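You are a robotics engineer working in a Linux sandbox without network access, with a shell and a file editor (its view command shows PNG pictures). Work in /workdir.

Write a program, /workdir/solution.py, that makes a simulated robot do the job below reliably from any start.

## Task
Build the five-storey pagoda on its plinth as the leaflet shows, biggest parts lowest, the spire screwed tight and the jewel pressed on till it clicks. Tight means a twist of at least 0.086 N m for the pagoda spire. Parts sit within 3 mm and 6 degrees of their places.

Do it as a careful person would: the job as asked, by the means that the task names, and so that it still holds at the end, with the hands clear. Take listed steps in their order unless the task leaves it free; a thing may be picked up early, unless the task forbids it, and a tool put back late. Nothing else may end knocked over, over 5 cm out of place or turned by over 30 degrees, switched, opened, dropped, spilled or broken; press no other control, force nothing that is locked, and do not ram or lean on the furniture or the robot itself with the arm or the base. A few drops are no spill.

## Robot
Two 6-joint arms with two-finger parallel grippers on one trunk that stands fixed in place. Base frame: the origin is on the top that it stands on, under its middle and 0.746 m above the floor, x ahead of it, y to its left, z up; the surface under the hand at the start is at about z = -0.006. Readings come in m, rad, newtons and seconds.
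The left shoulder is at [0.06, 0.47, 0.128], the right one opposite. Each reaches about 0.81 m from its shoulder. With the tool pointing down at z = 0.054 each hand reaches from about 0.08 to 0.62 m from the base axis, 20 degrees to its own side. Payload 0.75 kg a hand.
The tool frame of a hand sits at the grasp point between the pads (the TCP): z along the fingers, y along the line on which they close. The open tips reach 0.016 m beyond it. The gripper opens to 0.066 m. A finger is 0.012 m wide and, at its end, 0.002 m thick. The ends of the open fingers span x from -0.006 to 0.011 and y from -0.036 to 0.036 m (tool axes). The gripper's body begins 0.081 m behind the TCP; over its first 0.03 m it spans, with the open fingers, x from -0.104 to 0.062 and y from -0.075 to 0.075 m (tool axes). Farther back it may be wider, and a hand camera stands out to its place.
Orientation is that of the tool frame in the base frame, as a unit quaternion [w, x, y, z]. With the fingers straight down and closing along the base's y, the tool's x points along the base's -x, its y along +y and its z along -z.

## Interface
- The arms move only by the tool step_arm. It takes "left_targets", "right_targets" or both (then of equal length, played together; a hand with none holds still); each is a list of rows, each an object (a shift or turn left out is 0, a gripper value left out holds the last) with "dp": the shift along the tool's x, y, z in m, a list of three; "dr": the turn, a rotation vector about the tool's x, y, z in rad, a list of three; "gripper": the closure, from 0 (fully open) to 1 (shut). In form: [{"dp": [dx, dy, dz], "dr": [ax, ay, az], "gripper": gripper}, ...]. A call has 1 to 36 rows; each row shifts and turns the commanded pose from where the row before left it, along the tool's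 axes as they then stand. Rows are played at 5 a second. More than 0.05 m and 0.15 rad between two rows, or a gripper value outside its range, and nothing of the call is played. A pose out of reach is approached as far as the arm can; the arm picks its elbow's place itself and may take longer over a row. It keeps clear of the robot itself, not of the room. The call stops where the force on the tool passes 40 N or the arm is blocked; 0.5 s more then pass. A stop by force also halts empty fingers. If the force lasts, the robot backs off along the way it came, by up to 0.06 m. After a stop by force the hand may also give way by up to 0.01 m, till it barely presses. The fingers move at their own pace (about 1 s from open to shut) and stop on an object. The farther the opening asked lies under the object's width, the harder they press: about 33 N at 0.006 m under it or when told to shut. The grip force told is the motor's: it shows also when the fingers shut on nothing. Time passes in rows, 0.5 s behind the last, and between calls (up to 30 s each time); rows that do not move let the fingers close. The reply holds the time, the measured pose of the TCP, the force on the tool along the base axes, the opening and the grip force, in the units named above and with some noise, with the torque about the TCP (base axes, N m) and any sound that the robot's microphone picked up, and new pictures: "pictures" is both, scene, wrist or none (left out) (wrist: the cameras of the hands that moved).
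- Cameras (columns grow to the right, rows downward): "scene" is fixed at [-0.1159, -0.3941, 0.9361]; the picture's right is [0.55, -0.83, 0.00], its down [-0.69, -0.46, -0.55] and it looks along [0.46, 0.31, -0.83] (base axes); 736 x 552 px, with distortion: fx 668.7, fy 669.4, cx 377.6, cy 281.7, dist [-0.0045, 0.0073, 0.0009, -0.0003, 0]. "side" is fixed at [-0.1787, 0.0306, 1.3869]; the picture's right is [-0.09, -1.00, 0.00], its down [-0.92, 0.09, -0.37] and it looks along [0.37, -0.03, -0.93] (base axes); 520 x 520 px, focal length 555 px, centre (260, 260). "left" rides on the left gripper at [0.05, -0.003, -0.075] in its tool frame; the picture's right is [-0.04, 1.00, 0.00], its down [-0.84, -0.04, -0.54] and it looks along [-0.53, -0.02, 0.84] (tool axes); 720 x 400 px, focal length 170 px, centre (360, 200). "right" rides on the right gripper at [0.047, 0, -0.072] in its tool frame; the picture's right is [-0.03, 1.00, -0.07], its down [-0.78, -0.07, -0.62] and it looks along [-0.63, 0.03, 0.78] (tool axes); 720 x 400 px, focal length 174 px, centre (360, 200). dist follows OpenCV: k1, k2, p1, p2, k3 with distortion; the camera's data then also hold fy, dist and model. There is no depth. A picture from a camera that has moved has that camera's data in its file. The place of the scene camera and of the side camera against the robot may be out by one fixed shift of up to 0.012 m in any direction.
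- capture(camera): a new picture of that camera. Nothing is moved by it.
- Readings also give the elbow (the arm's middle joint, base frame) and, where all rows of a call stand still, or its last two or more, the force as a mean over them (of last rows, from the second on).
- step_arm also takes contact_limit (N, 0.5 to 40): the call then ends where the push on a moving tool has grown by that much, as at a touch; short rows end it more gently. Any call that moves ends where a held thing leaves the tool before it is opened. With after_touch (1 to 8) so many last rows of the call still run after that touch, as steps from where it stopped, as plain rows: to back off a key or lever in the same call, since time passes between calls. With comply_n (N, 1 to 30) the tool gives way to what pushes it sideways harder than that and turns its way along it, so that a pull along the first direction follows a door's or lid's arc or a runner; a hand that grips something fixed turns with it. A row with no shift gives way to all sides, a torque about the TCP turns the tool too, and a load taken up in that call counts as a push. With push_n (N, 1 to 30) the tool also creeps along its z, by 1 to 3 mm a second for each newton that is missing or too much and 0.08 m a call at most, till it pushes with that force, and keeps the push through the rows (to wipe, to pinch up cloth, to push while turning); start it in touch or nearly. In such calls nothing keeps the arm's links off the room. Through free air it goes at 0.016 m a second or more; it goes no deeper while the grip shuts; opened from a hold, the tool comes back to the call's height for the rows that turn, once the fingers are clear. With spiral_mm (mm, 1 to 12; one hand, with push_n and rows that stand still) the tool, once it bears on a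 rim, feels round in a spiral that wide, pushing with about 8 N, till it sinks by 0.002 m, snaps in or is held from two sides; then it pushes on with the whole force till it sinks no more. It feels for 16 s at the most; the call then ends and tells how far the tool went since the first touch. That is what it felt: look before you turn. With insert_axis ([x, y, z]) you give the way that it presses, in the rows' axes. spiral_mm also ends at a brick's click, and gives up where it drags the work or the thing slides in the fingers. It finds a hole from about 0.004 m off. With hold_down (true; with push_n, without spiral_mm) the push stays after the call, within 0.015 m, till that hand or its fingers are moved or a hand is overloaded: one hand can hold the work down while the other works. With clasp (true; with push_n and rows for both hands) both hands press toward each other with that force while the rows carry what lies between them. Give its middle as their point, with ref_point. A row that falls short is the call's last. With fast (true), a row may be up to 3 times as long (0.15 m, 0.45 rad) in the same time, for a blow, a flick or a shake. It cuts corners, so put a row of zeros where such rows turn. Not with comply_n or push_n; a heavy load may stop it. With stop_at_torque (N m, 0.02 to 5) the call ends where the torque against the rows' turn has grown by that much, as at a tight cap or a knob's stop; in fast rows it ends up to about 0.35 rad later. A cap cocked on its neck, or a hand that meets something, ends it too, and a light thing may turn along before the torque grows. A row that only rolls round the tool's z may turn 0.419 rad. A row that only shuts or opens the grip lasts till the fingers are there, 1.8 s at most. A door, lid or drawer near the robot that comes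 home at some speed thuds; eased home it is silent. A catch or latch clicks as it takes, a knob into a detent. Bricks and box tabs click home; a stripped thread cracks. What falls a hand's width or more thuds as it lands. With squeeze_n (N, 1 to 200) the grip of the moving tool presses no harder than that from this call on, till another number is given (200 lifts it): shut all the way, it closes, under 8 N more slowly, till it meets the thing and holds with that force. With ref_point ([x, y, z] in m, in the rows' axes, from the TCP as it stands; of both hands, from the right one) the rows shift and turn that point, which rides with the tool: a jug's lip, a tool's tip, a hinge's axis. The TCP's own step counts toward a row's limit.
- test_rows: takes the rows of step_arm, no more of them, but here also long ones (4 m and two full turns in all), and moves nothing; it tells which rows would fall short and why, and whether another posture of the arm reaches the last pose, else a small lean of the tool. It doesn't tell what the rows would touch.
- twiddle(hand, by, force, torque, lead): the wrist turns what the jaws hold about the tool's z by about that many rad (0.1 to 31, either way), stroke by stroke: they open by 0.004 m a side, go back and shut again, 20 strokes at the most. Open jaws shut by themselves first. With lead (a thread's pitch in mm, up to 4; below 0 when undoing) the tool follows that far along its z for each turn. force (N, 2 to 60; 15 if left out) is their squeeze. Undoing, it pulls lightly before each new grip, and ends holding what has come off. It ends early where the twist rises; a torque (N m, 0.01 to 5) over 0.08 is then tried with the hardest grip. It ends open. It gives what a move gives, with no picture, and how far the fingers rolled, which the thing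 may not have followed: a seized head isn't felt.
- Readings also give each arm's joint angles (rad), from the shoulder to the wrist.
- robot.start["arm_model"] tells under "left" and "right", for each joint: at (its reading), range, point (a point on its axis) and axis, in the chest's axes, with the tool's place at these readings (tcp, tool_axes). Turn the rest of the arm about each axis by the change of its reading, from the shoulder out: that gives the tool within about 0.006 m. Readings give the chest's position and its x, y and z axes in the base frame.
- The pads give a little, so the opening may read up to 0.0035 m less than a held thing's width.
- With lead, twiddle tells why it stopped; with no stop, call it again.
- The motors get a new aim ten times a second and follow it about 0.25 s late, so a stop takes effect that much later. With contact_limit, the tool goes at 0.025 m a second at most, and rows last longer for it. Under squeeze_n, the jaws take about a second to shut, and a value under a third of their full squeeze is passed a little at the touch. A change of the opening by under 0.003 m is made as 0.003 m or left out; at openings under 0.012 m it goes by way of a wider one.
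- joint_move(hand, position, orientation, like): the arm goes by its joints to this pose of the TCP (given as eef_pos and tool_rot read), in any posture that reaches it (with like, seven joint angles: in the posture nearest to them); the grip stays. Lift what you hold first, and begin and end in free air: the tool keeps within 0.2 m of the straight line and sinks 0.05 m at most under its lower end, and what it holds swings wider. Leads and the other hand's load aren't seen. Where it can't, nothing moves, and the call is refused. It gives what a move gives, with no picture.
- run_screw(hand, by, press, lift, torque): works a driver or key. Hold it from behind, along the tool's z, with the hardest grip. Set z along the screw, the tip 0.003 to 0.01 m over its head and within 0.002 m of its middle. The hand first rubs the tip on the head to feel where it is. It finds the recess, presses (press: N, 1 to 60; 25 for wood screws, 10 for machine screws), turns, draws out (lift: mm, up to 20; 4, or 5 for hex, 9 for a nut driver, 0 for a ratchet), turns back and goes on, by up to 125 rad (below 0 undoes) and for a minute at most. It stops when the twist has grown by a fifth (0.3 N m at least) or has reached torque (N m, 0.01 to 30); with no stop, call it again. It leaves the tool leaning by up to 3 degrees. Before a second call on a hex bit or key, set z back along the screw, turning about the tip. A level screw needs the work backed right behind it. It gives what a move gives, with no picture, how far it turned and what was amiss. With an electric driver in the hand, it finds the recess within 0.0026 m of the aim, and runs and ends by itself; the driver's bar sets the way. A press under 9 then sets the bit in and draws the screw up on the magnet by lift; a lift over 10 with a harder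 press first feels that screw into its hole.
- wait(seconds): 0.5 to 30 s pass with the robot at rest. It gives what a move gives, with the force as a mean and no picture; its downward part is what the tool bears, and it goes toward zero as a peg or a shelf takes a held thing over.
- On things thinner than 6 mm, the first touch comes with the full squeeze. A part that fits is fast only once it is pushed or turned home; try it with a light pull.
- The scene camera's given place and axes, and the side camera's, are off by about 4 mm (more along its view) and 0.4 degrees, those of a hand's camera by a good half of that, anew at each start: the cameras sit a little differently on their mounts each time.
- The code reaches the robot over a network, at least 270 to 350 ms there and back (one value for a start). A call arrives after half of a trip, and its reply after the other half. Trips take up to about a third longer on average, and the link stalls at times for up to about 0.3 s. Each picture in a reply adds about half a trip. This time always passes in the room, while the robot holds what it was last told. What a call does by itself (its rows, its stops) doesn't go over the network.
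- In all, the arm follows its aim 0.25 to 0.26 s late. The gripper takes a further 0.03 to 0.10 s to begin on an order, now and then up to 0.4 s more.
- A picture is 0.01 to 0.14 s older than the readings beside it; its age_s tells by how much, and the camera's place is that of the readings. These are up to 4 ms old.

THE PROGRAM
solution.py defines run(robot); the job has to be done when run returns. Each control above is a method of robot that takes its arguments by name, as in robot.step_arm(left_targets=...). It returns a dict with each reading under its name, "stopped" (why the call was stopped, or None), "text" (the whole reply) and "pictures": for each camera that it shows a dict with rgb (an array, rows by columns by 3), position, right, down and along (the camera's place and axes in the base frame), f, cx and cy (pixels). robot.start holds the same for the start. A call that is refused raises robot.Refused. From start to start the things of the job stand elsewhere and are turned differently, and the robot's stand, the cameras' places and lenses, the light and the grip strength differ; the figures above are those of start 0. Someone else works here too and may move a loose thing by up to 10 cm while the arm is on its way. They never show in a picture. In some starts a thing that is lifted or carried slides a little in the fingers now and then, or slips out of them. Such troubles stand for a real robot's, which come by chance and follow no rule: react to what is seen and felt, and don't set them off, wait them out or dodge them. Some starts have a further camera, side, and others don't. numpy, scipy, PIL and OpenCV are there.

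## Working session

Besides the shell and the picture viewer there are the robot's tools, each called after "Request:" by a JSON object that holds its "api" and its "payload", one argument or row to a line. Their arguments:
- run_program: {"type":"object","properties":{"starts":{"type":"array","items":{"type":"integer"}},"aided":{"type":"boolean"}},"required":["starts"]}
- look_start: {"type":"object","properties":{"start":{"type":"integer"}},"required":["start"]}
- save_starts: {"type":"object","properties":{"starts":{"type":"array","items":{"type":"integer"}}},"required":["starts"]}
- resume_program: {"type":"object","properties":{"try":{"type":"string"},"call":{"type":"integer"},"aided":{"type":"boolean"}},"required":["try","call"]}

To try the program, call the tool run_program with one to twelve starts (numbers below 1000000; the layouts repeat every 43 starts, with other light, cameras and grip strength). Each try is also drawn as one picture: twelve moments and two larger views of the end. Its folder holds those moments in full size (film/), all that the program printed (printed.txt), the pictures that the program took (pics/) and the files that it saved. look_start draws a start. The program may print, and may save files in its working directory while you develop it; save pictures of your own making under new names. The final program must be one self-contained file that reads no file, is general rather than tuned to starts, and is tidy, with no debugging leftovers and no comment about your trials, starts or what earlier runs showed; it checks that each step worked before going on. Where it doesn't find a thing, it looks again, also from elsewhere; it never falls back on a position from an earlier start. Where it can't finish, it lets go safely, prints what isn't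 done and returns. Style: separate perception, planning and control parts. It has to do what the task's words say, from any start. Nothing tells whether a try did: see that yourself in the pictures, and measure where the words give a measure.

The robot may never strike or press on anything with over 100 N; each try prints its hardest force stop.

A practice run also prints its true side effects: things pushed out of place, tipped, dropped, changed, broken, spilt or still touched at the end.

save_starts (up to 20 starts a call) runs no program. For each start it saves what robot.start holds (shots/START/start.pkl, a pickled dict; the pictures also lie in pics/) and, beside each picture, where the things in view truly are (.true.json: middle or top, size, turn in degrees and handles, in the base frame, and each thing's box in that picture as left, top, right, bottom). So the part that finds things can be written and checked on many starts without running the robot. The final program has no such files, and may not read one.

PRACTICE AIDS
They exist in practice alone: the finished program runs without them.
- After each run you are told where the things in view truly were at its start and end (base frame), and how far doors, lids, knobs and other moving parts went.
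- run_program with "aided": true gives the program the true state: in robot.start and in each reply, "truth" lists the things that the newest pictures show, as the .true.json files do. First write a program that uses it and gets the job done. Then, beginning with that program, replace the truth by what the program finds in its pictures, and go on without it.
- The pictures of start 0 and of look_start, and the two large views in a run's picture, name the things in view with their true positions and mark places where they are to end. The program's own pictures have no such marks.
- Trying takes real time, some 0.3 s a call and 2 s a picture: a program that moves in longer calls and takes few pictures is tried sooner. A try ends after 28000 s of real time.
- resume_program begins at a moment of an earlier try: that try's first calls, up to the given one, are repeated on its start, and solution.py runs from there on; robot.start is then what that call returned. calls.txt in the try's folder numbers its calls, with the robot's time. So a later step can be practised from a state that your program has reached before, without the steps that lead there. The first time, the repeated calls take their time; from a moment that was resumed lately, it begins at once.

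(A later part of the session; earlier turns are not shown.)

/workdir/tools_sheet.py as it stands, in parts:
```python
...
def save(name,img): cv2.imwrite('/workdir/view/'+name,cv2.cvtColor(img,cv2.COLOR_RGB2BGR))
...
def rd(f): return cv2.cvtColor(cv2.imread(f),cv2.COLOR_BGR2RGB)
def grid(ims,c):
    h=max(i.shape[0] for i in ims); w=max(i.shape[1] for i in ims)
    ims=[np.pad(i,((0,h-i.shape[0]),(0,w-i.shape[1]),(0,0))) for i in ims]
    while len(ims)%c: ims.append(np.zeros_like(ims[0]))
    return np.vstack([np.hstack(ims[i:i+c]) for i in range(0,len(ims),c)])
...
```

```bash
cd /workdir && ls runs/062_start512 runs/062_start512/film; cat tools_sheet.py; sed -n 1,400p src/60_job.py
```

```text
runs/062_start512:
calls.txt
film
film.png
pics
printed.txt
solution.py

runs/062_start512/film:
00_0s.png
01_46s.png
02_104s.png
03_158s.png
04_261s.png
05_369s.png
06_579s.png
07_810s.png
08_1007s.png
09_1187s.png
10_1463s.png
11_1638s.png
import pickle,sys,numpy as np,cv2,json
def load(i): return pickle.load(open(f'/workdir/shots/{i}/start.pkl','rb'))
def save(name,img): cv2.imwrite('/workdir/view/'+name,cv2.cvtColor(img,cv2.COLOR_RGB2BGR))
import glob
def truth(i):
    d={}
    for f in glob.glob(f'/workdir/shots/{i}/pics/*.true.json'):
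        for t in json.load(open(f))['things']: d[t['name']]=t
    return d
def rd(f): return cv2.cvtColor(cv2.imread(f),cv2.COLOR_BGR2RGB)
def grid(ims,c):
    h=max(i.shape[0] for i in ims); w=max(i.shape[1] for i in ims)
    ims=[np.pad(i,((0,h-i.shape[0]),(0,w-i.shape[1]),(0,0))) for i in ims]
    while len(ims)%c: ims.append(np.zeros_like(ims[0]))
    return np.vstack([np.hstack(ims[i:i+c]) for i in range(0,len(ims),c)])
def zoom(im,z): return cv2.resize(im,None,fx=z,fy=z,interpolation=cv2.INTER_CUBIC)
def crop(im,x0,y0,x1,y1,z,step=10,gam=1):
    c=zoom(im[y0:y1,x0:x1],z)
    if gam!=1: c=(255*(c/255.)**gam).astype(np.uint8)
    for x in range(-(-x0//step)*step,x1,step):
        X=int((x-x0+0.5)*z); cv2.putText(c,str(x),(X-12,12),0,0.35,(255,255,0),1)
        for y in range(-(-y0//step)*step,y1,step): cv2.circle(c,(X,int((y-y0+0.5)*z)),1,(0,255,0),-1)
    for y in range(-(-y0//step)*step,y1,step): cv2.putText(c,str(y),(0,int((y-y0+0.5)*z)+4),0,0.35,(255,255,0),1)
    return c
# ======================================================================================================
# The job: finding the parts
# ======================================================================================================

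FAR, NEAR = 0.29, 0.14  # distances of the camera for a sweep and for a close look


def nearest_hand(place):
    return HANDS[int(place[1] < 0)]


def swerve(attempt):
    """An angle by which views differ from one attempt to the next."""
    return 40 * DEG * np.sin(2.4 * attempt)


class Scout:
    """Takes the cameras to where they find what is asked for."""

    LOOKOUTS = np.array(box((0.06, 0.2, 0.34, 0.48), (-0.48, -0.3, -0.1, 0.1, 0.3, 0.48), (0,)))
    STANDS = np.array(box(np.arange(0.3, 0.72, 0.012), np.arange(-0.3, 0.3, 0.02), np.arange(-30, 31, 4) * DEG))

    def __init__(self, body):
        self.body, self.estimate = body, body.estimate
        self.votes, self.surveyed = np.zeros(len(self.STANDS)), False
        self.kit = np.zeros(3)  # about where the small parts lay at first

    def glance(self, hand, *how, **more):
        """A view that may be out of the arm's reach; then it gives None."""
        try:
            return self.body.view(hand, *how, **more)
        except Setback:
            return None

    def survey(self, attempt):
        """Finds the plinth, the leaflet, the boards and the parts, and learns the arms' errors on the way."""
        for hand in sorted(HANDS, key=lambda hand: -self.estimate.tool(hand)[2, 3]):
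            self.body.park(hand)
        for hand, side in zip(HANDS, (1, -1)):
            self.calibrate(hand, side, attempt)
            for ahead in 0.08, 0.24, 0.38, 0.5:
                sight = self.glance(hand, [ahead, 0.28 * side, 0], FAR, side * max(0, 0.45 - ahead) * 3, 0)
                if sight:
                    self.note_leaflet(sight)
                    sight.take_stock()
                    for part in SPIRE, JEWEL:
                        if part not in self.estimate.values and (part is SPIRE or SPIRE in self.estimate.values):
                            sight.search([part])
                    sight.map_boards()
        self.kit = np.mean([self.estimate.middle(part) for part in self.estimate.known() if part.kind != "roof"], 0)
        for part in PARTS[:-1]:  # the jewel is in nobody's way, and is easier to find on a cleared table
            if part not in self.estimate.values:
                self.find(part)
        self.surveyed = True

    def calibrate(self, hand, side, attempt):
        """Looks at the plinth from several sides. Its grey stone also tells the camera's colour cast."""
        body, estimate = self.body, self.estimate
        for ahead, across in box((0.28, 0.18, 0.38), (0.08, -0.03, 0.2)):
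            sight = self.glance(hand, [ahead, across * side, 0], FAR, side * 50 * DEG + swerve(attempt))
            if sight:
                sight.fit_fingers()
                sight.search([PLINTH])
                if PLINTH in sight.seen:
                    break
        else:
            raise Setback("the plinth was not found")
        cast = STONE_COLOUR / np.median(sight.colours_of(STONE), 0)
        body.gains[hand] = body.gains[hand] * cast / cast.mean() ** 0.6
        warmths = [[body.table_warmths[hand]]]
        for aside, tilt, distance in (50 * side, 15, 0.22), (0, 40, 0.26), (-50 * side, 15, 0.22):
            sight = self.glance(hand, estimate.middle(PLINTH), distance, aside * DEG, tilt * DEG)
            if sight:
                sight.fit_fingers()
                sight.search([PLINTH])
                self.votes += sight.leaflet_votes(self.STANDS)
                warmths.append(sight.table_warmths())
        body.table_warmths[hand] = np.median(np.concatenate(warmths))

    def note_leaflet(self, sight):
        self.votes += sight.leaflet_votes(self.STANDS)
        x, y, yaw = self.STANDS[self.votes.argmax()]
        self.estimate.fixtures["leaflet"] = LEAFLET, frame(turn(Z * yaw), [x, y, self.estimate.table])

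    def find(self, part, attempt=0, last=None):
        """Looks for a loose part where it was last and then all over the table, closely at whatever may be it."""
        estimate, examined = self.estimate, np.zeros((0, 3))
        last = self.kit * [0.7, 1, 0] if last is None else last
        for place in [last, *sorted(self.LOOKOUTS, key=lambda place: norm(place - last))]:
            sight = self.glance(nearest_hand(place), place, FAR - 0.03 * (attempt % 3), swerve(attempt) * 2)
            if not sight:
                continue
            sight.take_stock()
            for spot in [] if part in sight.seen else sight.spots(part)[:3]:
                if part not in estimate.values and (norm(examined - spot, axis=1) > 0.03).all():
                    examined = np.vstack([examined, spot])
                    self.examine(part, spot, attempt)
            if part in estimate.values:
                return

    def examine(self, part, spot, attempt):
        """Recognises a part afresh from close by and from two sides. Gives up once nothing like it shows there."""
        self.estimate.forget(part)
        hand, distance, sightings = nearest_hand(spot), NEAR + 0.8 * part.shape.radius, 0
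        for aside, tilt in np.array([(50, 25), (-50, 25), (0, 0)]) * DEG:
            sight = self.glance(hand, spot, distance, aside + swerve(attempt), tilt, focus=[part])
            if sight:
                sight.search([part])
                sight.map_boards()
                if part in sight.seen:
                    sightings, spot = sightings + 1, self.estimate.middle(part)
                if sightings > 1 or not (sightings or any(norm(best - spot) < 0.03 for best in sight.spots(part)[:1])):
                    return

    def study(self, part, attempt):
        """Makes sure of a loose part's pose before a grip is chosen."""
        estimate = self.estimate
        last = estimate.middle(part) * [1, 1, 0] if part in estimate.values else None
        if last is not None:
            self.examine(part, last + Z * (estimate.table + 0.01), attempt)
        if part not in estimate.values:
            self.find(part, attempt, last)
        if part not in estimate.values:
            raise Setback(f"the {part.name} was not found")
        if part is JEWEL:
            estimate.rest_jewel()
        if part is SPIRE:
            estimate.rest_spire()

    def check_neighbours(self, part, attempt):
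        """Makes sure of the loose parts that seem to be in the way to one."""
        places = {other: self.estimate.middle(other) for other in self.estimate.loose()}
        for other, place in places.items():
            if other is not part and norm(place - places[part]) < part.shape.radius + other.shape.radius + 0.02:
                self.examine(other, place, attempt)

    def tower_views(self, attempt):
        """Looks at the tower's top from several sides, and seeks the tower where it isn't seen at once."""
        estimate = self.estimate
        for aside in np.array([35, -35, 0, 70]) * DEG:
            top = estimate.tower[-1]
            sight = self.glance(self.body.working or HANDS[0], estimate.seat()[:3, 3], 0.12 if top.round else 0.18,
                                aside + swerve(attempt), (45 if top.round else 25) * DEG, focus=[top])
            if sight:
                for part in [part for part in estimate.tower if not part.round][:-3:-1]:
                    if not set(estimate.tower) & set(sight.seen):
                        sight.search([part], estimate.tower)
                yield sight

    def check_tower(self, attempt, coming=None):
        """Counts what is on the tower: also the coming part if it sits there after all, but none that has left."""
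        estimate, sightings = self.estimate, Counter()
        last = estimate.values.pop(coming, None)
        for sight in self.tower_views(attempt):
            sightings.update(list(sight.seen))
            if coming:
                estimate.expect_on_tower(coming, spread(0.7, 1.5))
                sight.follow(coming, False)
                if coming in sight.seen and estimate.count_in(coming):
                    return
                estimate.forget(coming)
            if sightings[estimate.tower[-1]] > bool(coming):
                break
        if last is not None:
            estimate.locate(coming, last)
        if not any(sightings[part] for part in estimate.tower):
            raise Setback("the tower was not found")
        while not sightings[estimate.tower[-1]]:
            estimate.tower.pop()


# ======================================================================================================
# The job: building
# ======================================================================================================

class Stacker:
    """Takes a part from where it lies and puts it on the tower."""

    # Where a hole is felt for: ahead and sideways. The camera is least sure along its view.
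    ASIDES = np.array([(0, 0), (0, 0), (1.4, 0), (-1.4, 0), (0, 1.2), (0, -1.2), (2.7, 0), (-2.7, 0)]) * MM

    def __init__(self, body, scout):
        self.body, self.scout, self.estimate = body, scout, body.estimate
        self.lay = np.eye(4)  # how the part in the hand lay before
        self.snags = []

    def add(self, part, attempt):
        if attempt:
            self.scout.check_tower(attempt, part)
        if len(self.estimate.tower) != PARTS.index(part):
            return
        if attempt or part.round or part not in self.estimate.values:
            self.scout.study(part, attempt)
        permits = functools.partial(self.body.permits, spare=0.004 if attempt % 3 < 2 else 0)
        planner = Planner(self.estimate, part, attempt, permits, self.snags)
        pick = planner.pick()
        if pick.hand is None:
            self.dislodge(part, planner, attempt)
            return
        self.take(part, pick, wary=attempt < 2)
        if pick.interim is None:
            self.put_on(part, pick.hand, attempt)
        else:
            self.lay_down(part, pick.hand, pick.interim @ pick.grip)

    def dislodge(self, part, planner, attempt):
        """For a part that no grip gets at: makes sure of what is in the way, and later pushes it into the open."""
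        shove = planner.shove() if attempt > 1 else Shove()
        if shove.hand is None:
            self.scout.check_neighbours(part, attempt)
            raise Setback(f"the fingers can't get at the {part.name}")
        arm, (first, *_, last) = self.body.arms[shove.hand], shove.stops
        arm.open_to(0)
        self.body.bring(shove.hand, first @ STAND_OFF)
        arm.creep([first @ shift(-0.01 * Z), *shove.stops], leeway(2, 1.5, 3, 3))
        arm.glide(last @ STAND_OFF, 0.008)
        self.estimate.locate(part, last @ inverse(first) @ self.estimate.pose(part))

    def take(self, part, pick, wary):
        body, estimate, arm = self.body, self.estimate, self.body.arms[pick.hand]
        hover = 0.009 if part.round else 0.002  # the tips feel their way down from here

        def goal(back=0.0):
            return shift(Z * min(back, hover) / 2) @ stance(estimate, part) @ pick.grip @ shift(-back * Z)

        def check(strictly):
            sight = body.look(pick.hand, [part])
            if strictly:
                sight.take_stock()
            missing = strictly and part not in sight.seen and (wary or not (part is JEWEL and sight.shows_colour(part)))
            if missing or norm(untwist(inverse(planned) @ goal()) * TWIST_LEVERS) > 0.03:
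                raise Setback(f"the {part.name} is not where it was")
            joints = estimate.joints_for(pick.hand, goal())
            if joints is None or Surroundings(estimate, pick.hand, [part]).clearance(joints, pick.gap) < -MM:
                raise Setback(f"the way to the {part.name} is no longer free")

        planned = goal()
        arm.open_to(pick.gap)
        body.bring(pick.hand, goal() @ STAND_OFF)
        check(True)
        arm.glide(goal(0.015), 0.01)
        arm.settle(goal(0.015), leeway(1.5, 3, 1, 1), tries=2)
        check(wary)
        arm.glide(shift(hover * Z) @ goal(), 0.004)
        if part.round:
            arm.settle(shift(hover * Z) @ goal(), leeway(0.8, 2, 1.2, 1.5), PAD_MIDDLE, tries=3)
            arm.lower(goal(), PAD_MIDDLE, MM, 0.0035)
        else:
            arm.settle(goal(), leeway(1, 1, 1.2, 1.5), PAD_MIDDLE)
        if norm(arm.miss(goal(), PAD_MIDDLE)[:3]) > (3 if part.round else 4.5) * MM:
            self.snags += [apply(arm.tool, TIP_CORNERS.mean(0) + Y * side * pick.gap / 2) for side in (-1, 1)]
            arm.glide(shift(0.012 * Z) @ arm.tool, 0.004, free=False)
            raise Setback(f"the fingers didn't get down to the {part.name}")
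        self.lay = stance(estimate, part)
        along_pads = untwist(inverse(arm.tool) @ goal()) * [1, 0, 1, 0, 1, 0]
        arm.open_to(0)
        excess, allowed = arm.gap + 1.1 * MM - part.hold_width * estimate.scale, (3 if part.round else 1.8) * MM
        if abs(excess) > allowed and pick.interim is None:
            raise Setback(f"the fingers shut to {arm.gap / MM:.0f} mm, which doesn't suit the {part.name}")
        estimate.attach(part, pick.hand, twist(along_pads) @ inverse(pick.grip))
        self.lift(part, pick.hand)

    def lift(self, part, hand):
        arm = self.body.arms[hand]
        arm.creep([step @ arm.tool for step in way_out(self.estimate, part)], leeway(3, 2.5, 3, 3))
        arm.glide(lifted(arm.tool), 0.008)
        self.body.look(hand, [part])

    def put_on(self, part, hand, attempt):
        body, estimate, arm = self.body, self.estimate, self.body.arms[hand]

        def goal(height=0.0, aside=(0, 0)):
            tool = estimate.seat(yaw) @ inverse(estimate.values[part])
            return shift(turn(Z * (heading(tool[:, 1]) - np.pi / 2)) @ [*aside, height]) @ tool

        def check(*focus):
            if body.look(hand, focus).misses_tower() and attempt % 3 < 2:
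                raise Setback("the tower is not where it was")

        cost, yaw = Planner(estimate, part, attempt).seat(hand, inverse(estimate.values[part]))
        if cost == np.inf:
            raise Setback(f"the {part.name} can't go on the tower as it is held")
        peg = peg_height(estimate)
        # A part that stops under this height has gone on. Pulled off again, the spire would take a storey along.
        home = peg - 0.004 if part is SPIRE else part.proud + min((peg - part.proud) / 2, 0.005)
        body.bring(hand, Surroundings(estimate, hand, HANDS).peek(goal(peg + 0.025), body.pictures[hand]))
        check(part, estimate.tower[-1])
        for aside in self.ASIDES:
            arm.glide(goal(peg + 0.014), 0.012)
            arm.glide(goal(peg + 0.005), 0.004)
            arm.settle(goal(peg + 0.004), leeway(1, 2, 0.6, 0.6), estimate.values[part])
            check(part)
            arm.settle(goal(peg + 0.002, aside), leeway(0.5, 1.5, 0.9, 0.9), estimate.values[part])
            left = arm.lower(goal(0, aside), estimate.values[part], peg - 0.004, 0.002)
            if left < peg - 0.004:
                left = arm.lower(goal(0, aside), estimate.values[part], part.proud + 0.8 * MM, 0.005)
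            if part in estimate.fastened or not home < left < peg + 0.004:
                break
            estimate.shake_tower()
        if left > home and part not in estimate.fastened:
            raise Setback(f"the {part.name} didn't go on")
        self.let_go(part, hand)
        estimate.shake_tower()
        if part not in body.look(hand, [part]).seen or not estimate.count_in(part):
            raise Setback(f"the {part.name} wasn't seen to sit on the tower")

    def let_go(self, part, hand):
        arm = self.body.arms[hand]
        self.estimate.release(part, spread(1, 1.5))
        arm.open_to(arm.gap + (0.022 if part.round else 0.016))
        arm.glide(arm.tool @ retreat(part, self.estimate.pose(part)), 0.008)

    def lay_down(self, part, hand, goal):
        arm = self.body.arms[hand]
        self.body.bring(hand, lifted(goal))
        arm.glide(shift(0.008 * Z) @ goal, 0.008)
        arm.lower(goal, PAD_MIDDLE, -0.004, 0.0025)
        self.let_go(part, hand)

    def free_hands(self):
        """After a setback: lays down what a hand holds, or else opens it and draws it back."""
        for hand, arm in self.body.arms.items():
            part = self.estimate.held_by(hand)
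            if part:
                arm.glide(shift(0.03 * Z) @ arm.tool, 0.006)
                grip = inverse(self.estimate.values[part])
                places = Planner(self.estimate, part).resting_places(hand, grip, self.lay)
                self.lay_down(part, hand, next(places, self.lay) @ grip)
            elif hand == self.body.working:
                arm.open_to(arm.gap + 0.016)
                arm.glide(arm.tool @ STAND_OFF, 0.01)


class Finisher:
    """Screws the spire tight, squares the tower up again and presses the jewel home."""

    # N m: the growth that stops a stroke, and the reading (with the joints' friction in it) of slipping fingers
    SNUG, TIGHT = (0.06, 0.135), (0.11, 0.19)
    HARDEST_PRESS = 33  # N

    def __init__(self, body, scout):
        self.body, self.scout, self.estimate = body, scout, body.estimate
        self.snug = self.square = self.inspected = False

    def expect(self, part, attempt):
        if attempt:
            self.scout.check_tower(attempt)
        if part not in self.estimate.tower:
            raise Setback(f"the {part.name} is no longer on the tower")

    def straddle(self, attempt):
        """Brings open fingers round the spire from the side."""
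        self.expect(SPIRE, attempt)
        estimate, strokes = self.estimate, Planner(self.estimate, SPIRE, attempt).strokes()
        if strokes is None:
            raise Setback("no hand can turn the spire where it stands")
        arm = self.body.arms[strokes.hand]
        arm.open_to(0.048)
        self.body.bring(strokes.hand, self.beside(strokes))
        if SPIRE not in self.body.look(strokes.hand, [SPIRE]).seen:
            raise Setback("the spire is not where it was")
        arm.glide(screwing_pose(estimate, strokes.middle, strokes.tilt), 0.012)
        return strokes

    def beside(self, strokes):
        return (shift(turn(Z * strokes.middle) @ [-0.045, 0, 0.01])
                @ screwing_pose(self.estimate, strokes.middle, strokes.tilt))

    def swing(self, strokes, to, **options):
        """Swings the tool round the spire's axis to the heading `to`."""
        arm, estimate = self.body.arms[strokes.hand], self.estimate
        now = strokes.middle + wrap(heading(arm.tool[:, 1]) - np.pi / 2 - strokes.middle)
        path = [estimate.joints_for(strokes.hand, screwing_pose(estimate, yaw, strokes.tilt))
                for yaw in np.linspace(now, to, int(abs(to - now) / (5 * DEG)) + 2)[1:]]
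        return arm.follow([joints for joints in path if joints is not None], 0.04, **options)

    def stroke(self, strokes, headings, stopping, slipping):
        """Grips the spire at the first heading, turns it through the others and lets go. Tells whether it resisted."""
        arm = self.body.arms[strokes.hand]
        self.swing(strokes, headings[0])
        arm.settle(shift(MM * Z) @ screwing_pose(self.estimate, headings[0], strokes.tilt), leeway(1.5, 2, 2, 5),
                   PAD_MIDDLE, tries=2)
        arm.open_to(0)
        if abs(arm.gap - SPIRE.hold_width) > 4 * MM:
            raise Setback("the fingers missed the spire")
        reply = [self.swing(strokes, to, free=False, stop_at_torque=stopping) for to in headings[1:]][-1]
        rolled_out = arm.gap < SPIRE.hold_width - 4 * MM
        arm.open_to(0.045)
        return bool(reply["stopped"]) or reply[f"{strokes.hand}_wrist_torque"][2] > slipping or rolled_out

    def withdraw(self, strokes):
        self.swing(strokes, strokes.middle)
        self.body.arms[strokes.hand].glide(self.beside(strokes), 0.015)

    def watch(self, hand, winding=None):
        """Looks at the tower after a stroke, expecting its top roof to be wound by some angle."""
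        if winding is None:
            self.estimate.shake_tower()
        else:
            self.estimate.wind_tower(winding)
```

```bash
cd /workdir && cat dev/harness.py dev/wrapper.py dev/fliptest.py dev/shv.py dev/shv2.py build.sh
```

```text
from rig import *
import gzip,traceback,resource
PX=[None]
def say(*a):
    px=PX[0]; print(' ',*a,file=px.f,flush=True); print(px.n,*a,file=open('say.txt','a'))
def err(E,p):
    T=PX[0].T
    if tname(p) not in T or p not in E.values: return ''
    t=T[tname(p)]; return '%s%s %.0f/%d'%(short(p),((E.middle(p)-t['centre'])*1000).round(1),angle(E.pose(p)[:3,2],Z)/DEG,t['tilt'])
def wrapm(cls,name,after=None,before=None):
    f=getattr(cls,name)
    def g(s,*a,**k):
        if before: before(s,*a,**k)
        r=f(s,*a,**k)
        if after: after(s,r,*a,**k)
        return r
    g.__name__=name; setattr(cls,name,g)
def seen(S): return ' '.join('%s:%d/%d'%(short(p),q*10,c) for p,(q,c) in S.seen.items())
def pre_follow(S,focus=()):
    pic=S.picture; px=PX[0]
    with gzip.open('v%03d.pk'%px.n,'wb',1) as f:
        shot=dict(px.last['pictures'][S.hand]); g=pic.rgb.reshape(-1,3).sum(0,dtype=float)/shot['rgb'].reshape(-1,3).sum(0); shot['rgb']=cv2.imencode('.png',shot['rgb'])[1]
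        pickle.dump((S.estimate,S.hand,shot,g,pic.table_warmth,focus),f)
def post_follow(S,r,focus=()): say('look',S.hand[0],seen(S),'|',*[err(S.estimate,p)+('' if p in S.seen else ' UNSEEN') for p in focus])
wrapm(Sight,'follow_all',post_follow,pre_follow)
wrapm(Sight,'search',lambda S,r,parts,doubted=(): say('search',*[err(S.estimate,p) or short(p) for p in parts if p in S.seen],'| not',*[short(p) for p in parts if p not in S.seen]))
wrapm(Arm,'settle',lambda A,r,goal,al,carried=np.eye(4),tries=5: say('settle',(A.miss(goal,carried)*1000).round(1),'b %.1f'%A.bearing))
wrapm(Arm,'lower',lambda A,r,goal,carried,*a: say('lower',(A.miss(goal,carried)*1000).round(1),'b %.1f'%A.bearing))
wrapm(Arm,'press',lambda A,r,goal,carried,*a: say('press',(A.miss(goal,carried)*1000).round(1),A.lift,'snap'*(JEWEL in A.estimate.fastened)))
wrapm(Planner,'pick',lambda P,k: say('pick',k.hand and (round(k.cost,1),k.hand,round(np.arctan2(-k.grip[2,0],-k.grip[2,2])/DEG),round(k.gap*1000),k.interim is not None and k.interim[:3,3])))
wrapm(Arm,'permits',lambda A,r,g: say('permits',r))
wrapm(Finisher,'inspect',lambda s,r,*a: say('inspect',*tw(s.estimate)))
wrapm(Planner,'strokes',lambda P,k: say('strokes',k and (k.hand,np.array(k[1:])/DEG)))
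wrapm(Stacker,'take',lambda s,r,part,pick,**k: say('held',(untwist(s.estimate.values[part]@pick.grip)*1000).round(1),'gap',round((s.estimate.gaps[pick.hand]-part.hold_width*s.estimate.scale)*1000,1)))
def tw(E):
    T=PX[0].T; return np.round([E.winding(p)/DEG for p in ROOFS]),[round(wrap(T[tname(p)]['yaw']-T['pagoda plinth']['yaw'],90)) for p in PARTS[1:11] if T],T and (T['pagoda plinth']['yaw'],T['pagoda spire']['yaw'],T['pagoda spire']['foot_top_z']),'h %.1f'%((E.pose(SPIRE)[2,3]-E.pose(ROOFS[4])[2,3]-ROOFS[4].seat*E.scale)*1000)
wrapm(Finisher,'stroke',lambda s,r,k,h,*t: say('stroke',np.diff(h)/DEG,t,r))
wrapm(Finisher,'watch',lambda s,r,*a: say('watch',*tw(s.estimate)))
def post_survey(s,r,*a):
    E=s.estimate; say('scale %.3f'%E.scale,s.body.gains,s.body.table_warmths,*[err(E,p)+';' for p in PARTS]); L=E.fixtures['leaflet'][1]; say('leaflet',apply(L,X*.096),heading(L[:,0])/DEG-90,PX[0].T.get('pagoda leaflet'))
wrapm(Scout,'survey',post_survey)
def pre_attempt(s,name,action,*a):
    say('STEP',name,*a,'t',PX[0].__dict__.get('last',{}).get('time_s')); pickle.dump((PX[0],(s,)),gzip.open('c%03d.ck'%PX[0].n,'wb',1))
    if STOP[0] and STOP[0] in name: raise KeyboardInterrupt
wrapm(Job,'attempt',None,pre_attempt)
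STOP=[None]
def lprint(*a): say('PRINT',*a); print(PX[0].n,*[str(x)[-70:] for x in a])
lib.print=lprint
def go(robot,ck=None,stop=None):
    STOP[0]=stop; t0=time.time()
    if ck:
        px,(job,)=pickle.load(gzip.open('/workdir/runs/'+ck+'.ck')); n,T=px.n,px.T; px.__init__(robot); px.n=n; px.T={**T,**px.T}; PX[0]=px
    else: PX[0]=px=Proxy(robot); job=Job(px)
    try: job.work()
    except KeyboardInterrupt: pass
    except Exception: say(traceback.format_exc()); print(traceback.format_exc()[-300:])
    print(px.n,'calls %.0f min cpu %.0f s %d MB'%((time.time()-t0)/60,time.process_time(),resource.getrusage(0).ru_maxrss/1000))
import sys; sys.path.insert(0,'/workdir/dev')
from harness import *
def run(robot): go(robot)
import sys; sys.path.insert(0,'/workdir/dev')
from harness import *
def work(job):
    st,E=job.stacker,job.body.estimate
    job.scout.survey(0)
    for part in ROOFS[4],ROOFS[0],ROOFS[2]:
        def flip():
            job.scout.study(part,0); P=Planner(E,part); pose=E.pose(part)
            for pick in P.ranked(pose,[(0,P.square_grip(y,-38*DEG)[1],P.gap) for y in yaws_of(part)]):
                lean=frame(pointing(0,(78-2*ROOFS.index(part))*DEG)@pick.grip[:3,:3].T,pose[:3,3])
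                for place in P.resting_places(pick.hand,pick.grip,lean):
                    pick=pick._replace(interim=place); st.take(part,pick,wary=False); st.lay_down(part,pick.hand,place@pick.grip); return
            say('no flip')
        def right(k):
            job.scout.study(part,k); lprint(short(part),'up' if E.pose(part)[2,2]>0 else 'DOWN')
            if E.pose(part)[2,2]>0: done.append(1); return
            pick=Planner(E,part,k,functools.partial(job.body.permits,spare=.004)).pick()
            if pick.hand is None: raise Setback('no pick')
            st.take(part,pick,wary=k<2); st.lay_down(part,pick.hand,pick.interim@pick.grip)
        if not job.attempt('flip',flip): job.attempt('free',st.free_hands)
        done=[]
        for k in range(1,5):
            if not done and not job.attempt('right',right,k): job.attempt('free',st.free_hands)
Job.work=work
lr=lib.retreat
lib.retreat=lambda p,T: STAND_OFF if T[2,2]<0 else lr(p,T)
def run(robot): go(robot)
from rig import *
import gzip,re
from multiprocessing import Pool
def est(run,step):
    n=[l.split()[0] for l in open('/workdir/runs/%s/say.txt'%run) if 'STEP put the %s on 0'%step in l][0]
    px,(job,)=pickle.load(gzip.open('/workdir/runs/%s/c%03d.ck'%(run,int(n)))); return job.body.estimate
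def beside(E,p,rng,gap):
    P=E.pose(PLINTH)
    for _ in range(200):
        side=P@spin(Z*rng.integers(4)*np.pi/2)
        yaw=rng.choice([90,270])+rng.normal()*3 if p is SPIRE else rng.uniform(0,360)
        R=turn(Z*yaw*DEG)@turn(Y*(94.4 if p is SPIRE else 90 if p is JEWEL else rng.choice([0,122]))*DEG)
        pts=p.shape.points*E.scale@R.T
        pose=side@frame(R,[PLINTH.width*E.scale/2+gap-pts[:,0].min(),rng.uniform(-.05,.05)-pts[:,1].mean(),-pts[:,2].min()])
        if distance_to(E.boards(),apply(pose@E.sized,p.shape.points)).min()>0: return pose
def one(a):
    run,name,seed=a; p=BY[name]; E=est(run,name); rng=np.random.default_rng(seed); gap=[0,0.015][seed%2]
    E.locate(p,beside(E,p,rng,gap)); P=Planner(E,p,2); t=time.time(); k=P.pick()
    if k.hand: return name,gap,'pick',0
    s=P.shove(); return name,gap,'shove %.0f'%(100*norm((s.stops[-1]-s.stops[0])[:3,3])) if s else 'none',time.time()-t
if __name__=='__main__':
    jobs=[('059_start%d'%r,n,r*10+s) for r in (417,425,428,434,435,436,437,439,440,441,442) for n in ('spire','jewel','smallest storey') for s in range(3)]
    with Pool(2) as P: R=P.map(one,jobs,1)
    for k,v in sorted(Counter(r[:3] for r in R).items()): print(k,v)
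    print('max s',max(r[3] for r in R))
from shv import *
def one(a):
    run,name,seed=a
    p=BY[name]; E=est(run,name); rng=np.random.default_rng(seed); E.locate(p,beside(E,p,rng,0)); P=Planner(E,p,0)
    pose=stance(E,p); pts=apply(pose@E.sized,skin(p.bulk)); out=heading(E.middle(p)-E.middle(PLINTH))/DEG
    r='%s %s out %.0f:'%(name,E.middle(PLINTH)[:2],out)
    for yaw in range(0,360,15):
        step=turn(Z*yaw*DEG)@E.pose(PLINTH)[:3,0]*.09
        if P.slides_freely(pts,step):
            S=list(P.shoves(pts,step))
            if S: r+=' [%.0f first %d all %d ok %d]'%(heading(step)/DEG,len(S),sum(P.around[s.hand].effort(s.stops,0)<np.inf for s in S),sum(s.cost<np.inf for s in S))
    return r
with Pool(2) as P: print(*P.map(one,[('059_start%d'%r,n,r*10) for r in (417,425,434,436,439) for n in ('spire','jewel')]),sep='\n')
#!/bin/bash
# joins src/*.py into lib.py (dev import) ; "final" also writes solution.py
cd /workdir; python3 - "$@" <<'P'
import glob,sys
s='\n\n'.join(open(f).read() for f in sorted(glob.glob('src/*.py')))
open('dev/lib.py','w').write(s)
if 'final' in sys.argv: open('solution.py','w').write(s)
P
```

```bash
cd /workdir && python3 - <<'P'
from tools_sheet import *
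im=rd('runs/062_start512/film.png'); print(im.shape)
import glob
ims=[]
for r in sorted(glob.glob('runs/062_start*')):
    f=sorted(glob.glob(r+'/film/*.png'))[-1]; im=rd(f); print(f,im.shape)
    im=cv2.resize(im,(490,368),interpolation=cv2.INTER_AREA); cv2.putText(im,r[-3:],(5,20),0,.7,(255,255,0),2); ims.append(im)
save('end062.png',grid(ims,4))
P
```

```text
(1000, 1280, 3)
runs/062_start512/film/11_1638s.png (400, 640, 3)
runs/062_start513/film/11_1452s.png (400, 640, 3)
runs/062_start514/film/11_1351s.png (400, 640, 3)
runs/062_start515/film/11_1520s.png (400, 640, 3)
runs/062_start516/film/11_1537s.png (400, 640, 3)
runs/062_start517/film/11_1426s.png (400, 640, 3)
runs/062_start518/film/11_1553s.png (400, 640, 3)
runs/062_start519/film/11_1325s.png (400, 640, 3)
runs/062_start520/film/11_1762s.png (400, 640, 3)
runs/062_start521/film/11_1553s.png (400, 640, 3)
runs/062_start522/film/11_1568s.png (400, 640, 3)
runs/062_start545/film/11_1638s.png (400, 640, 3)
```

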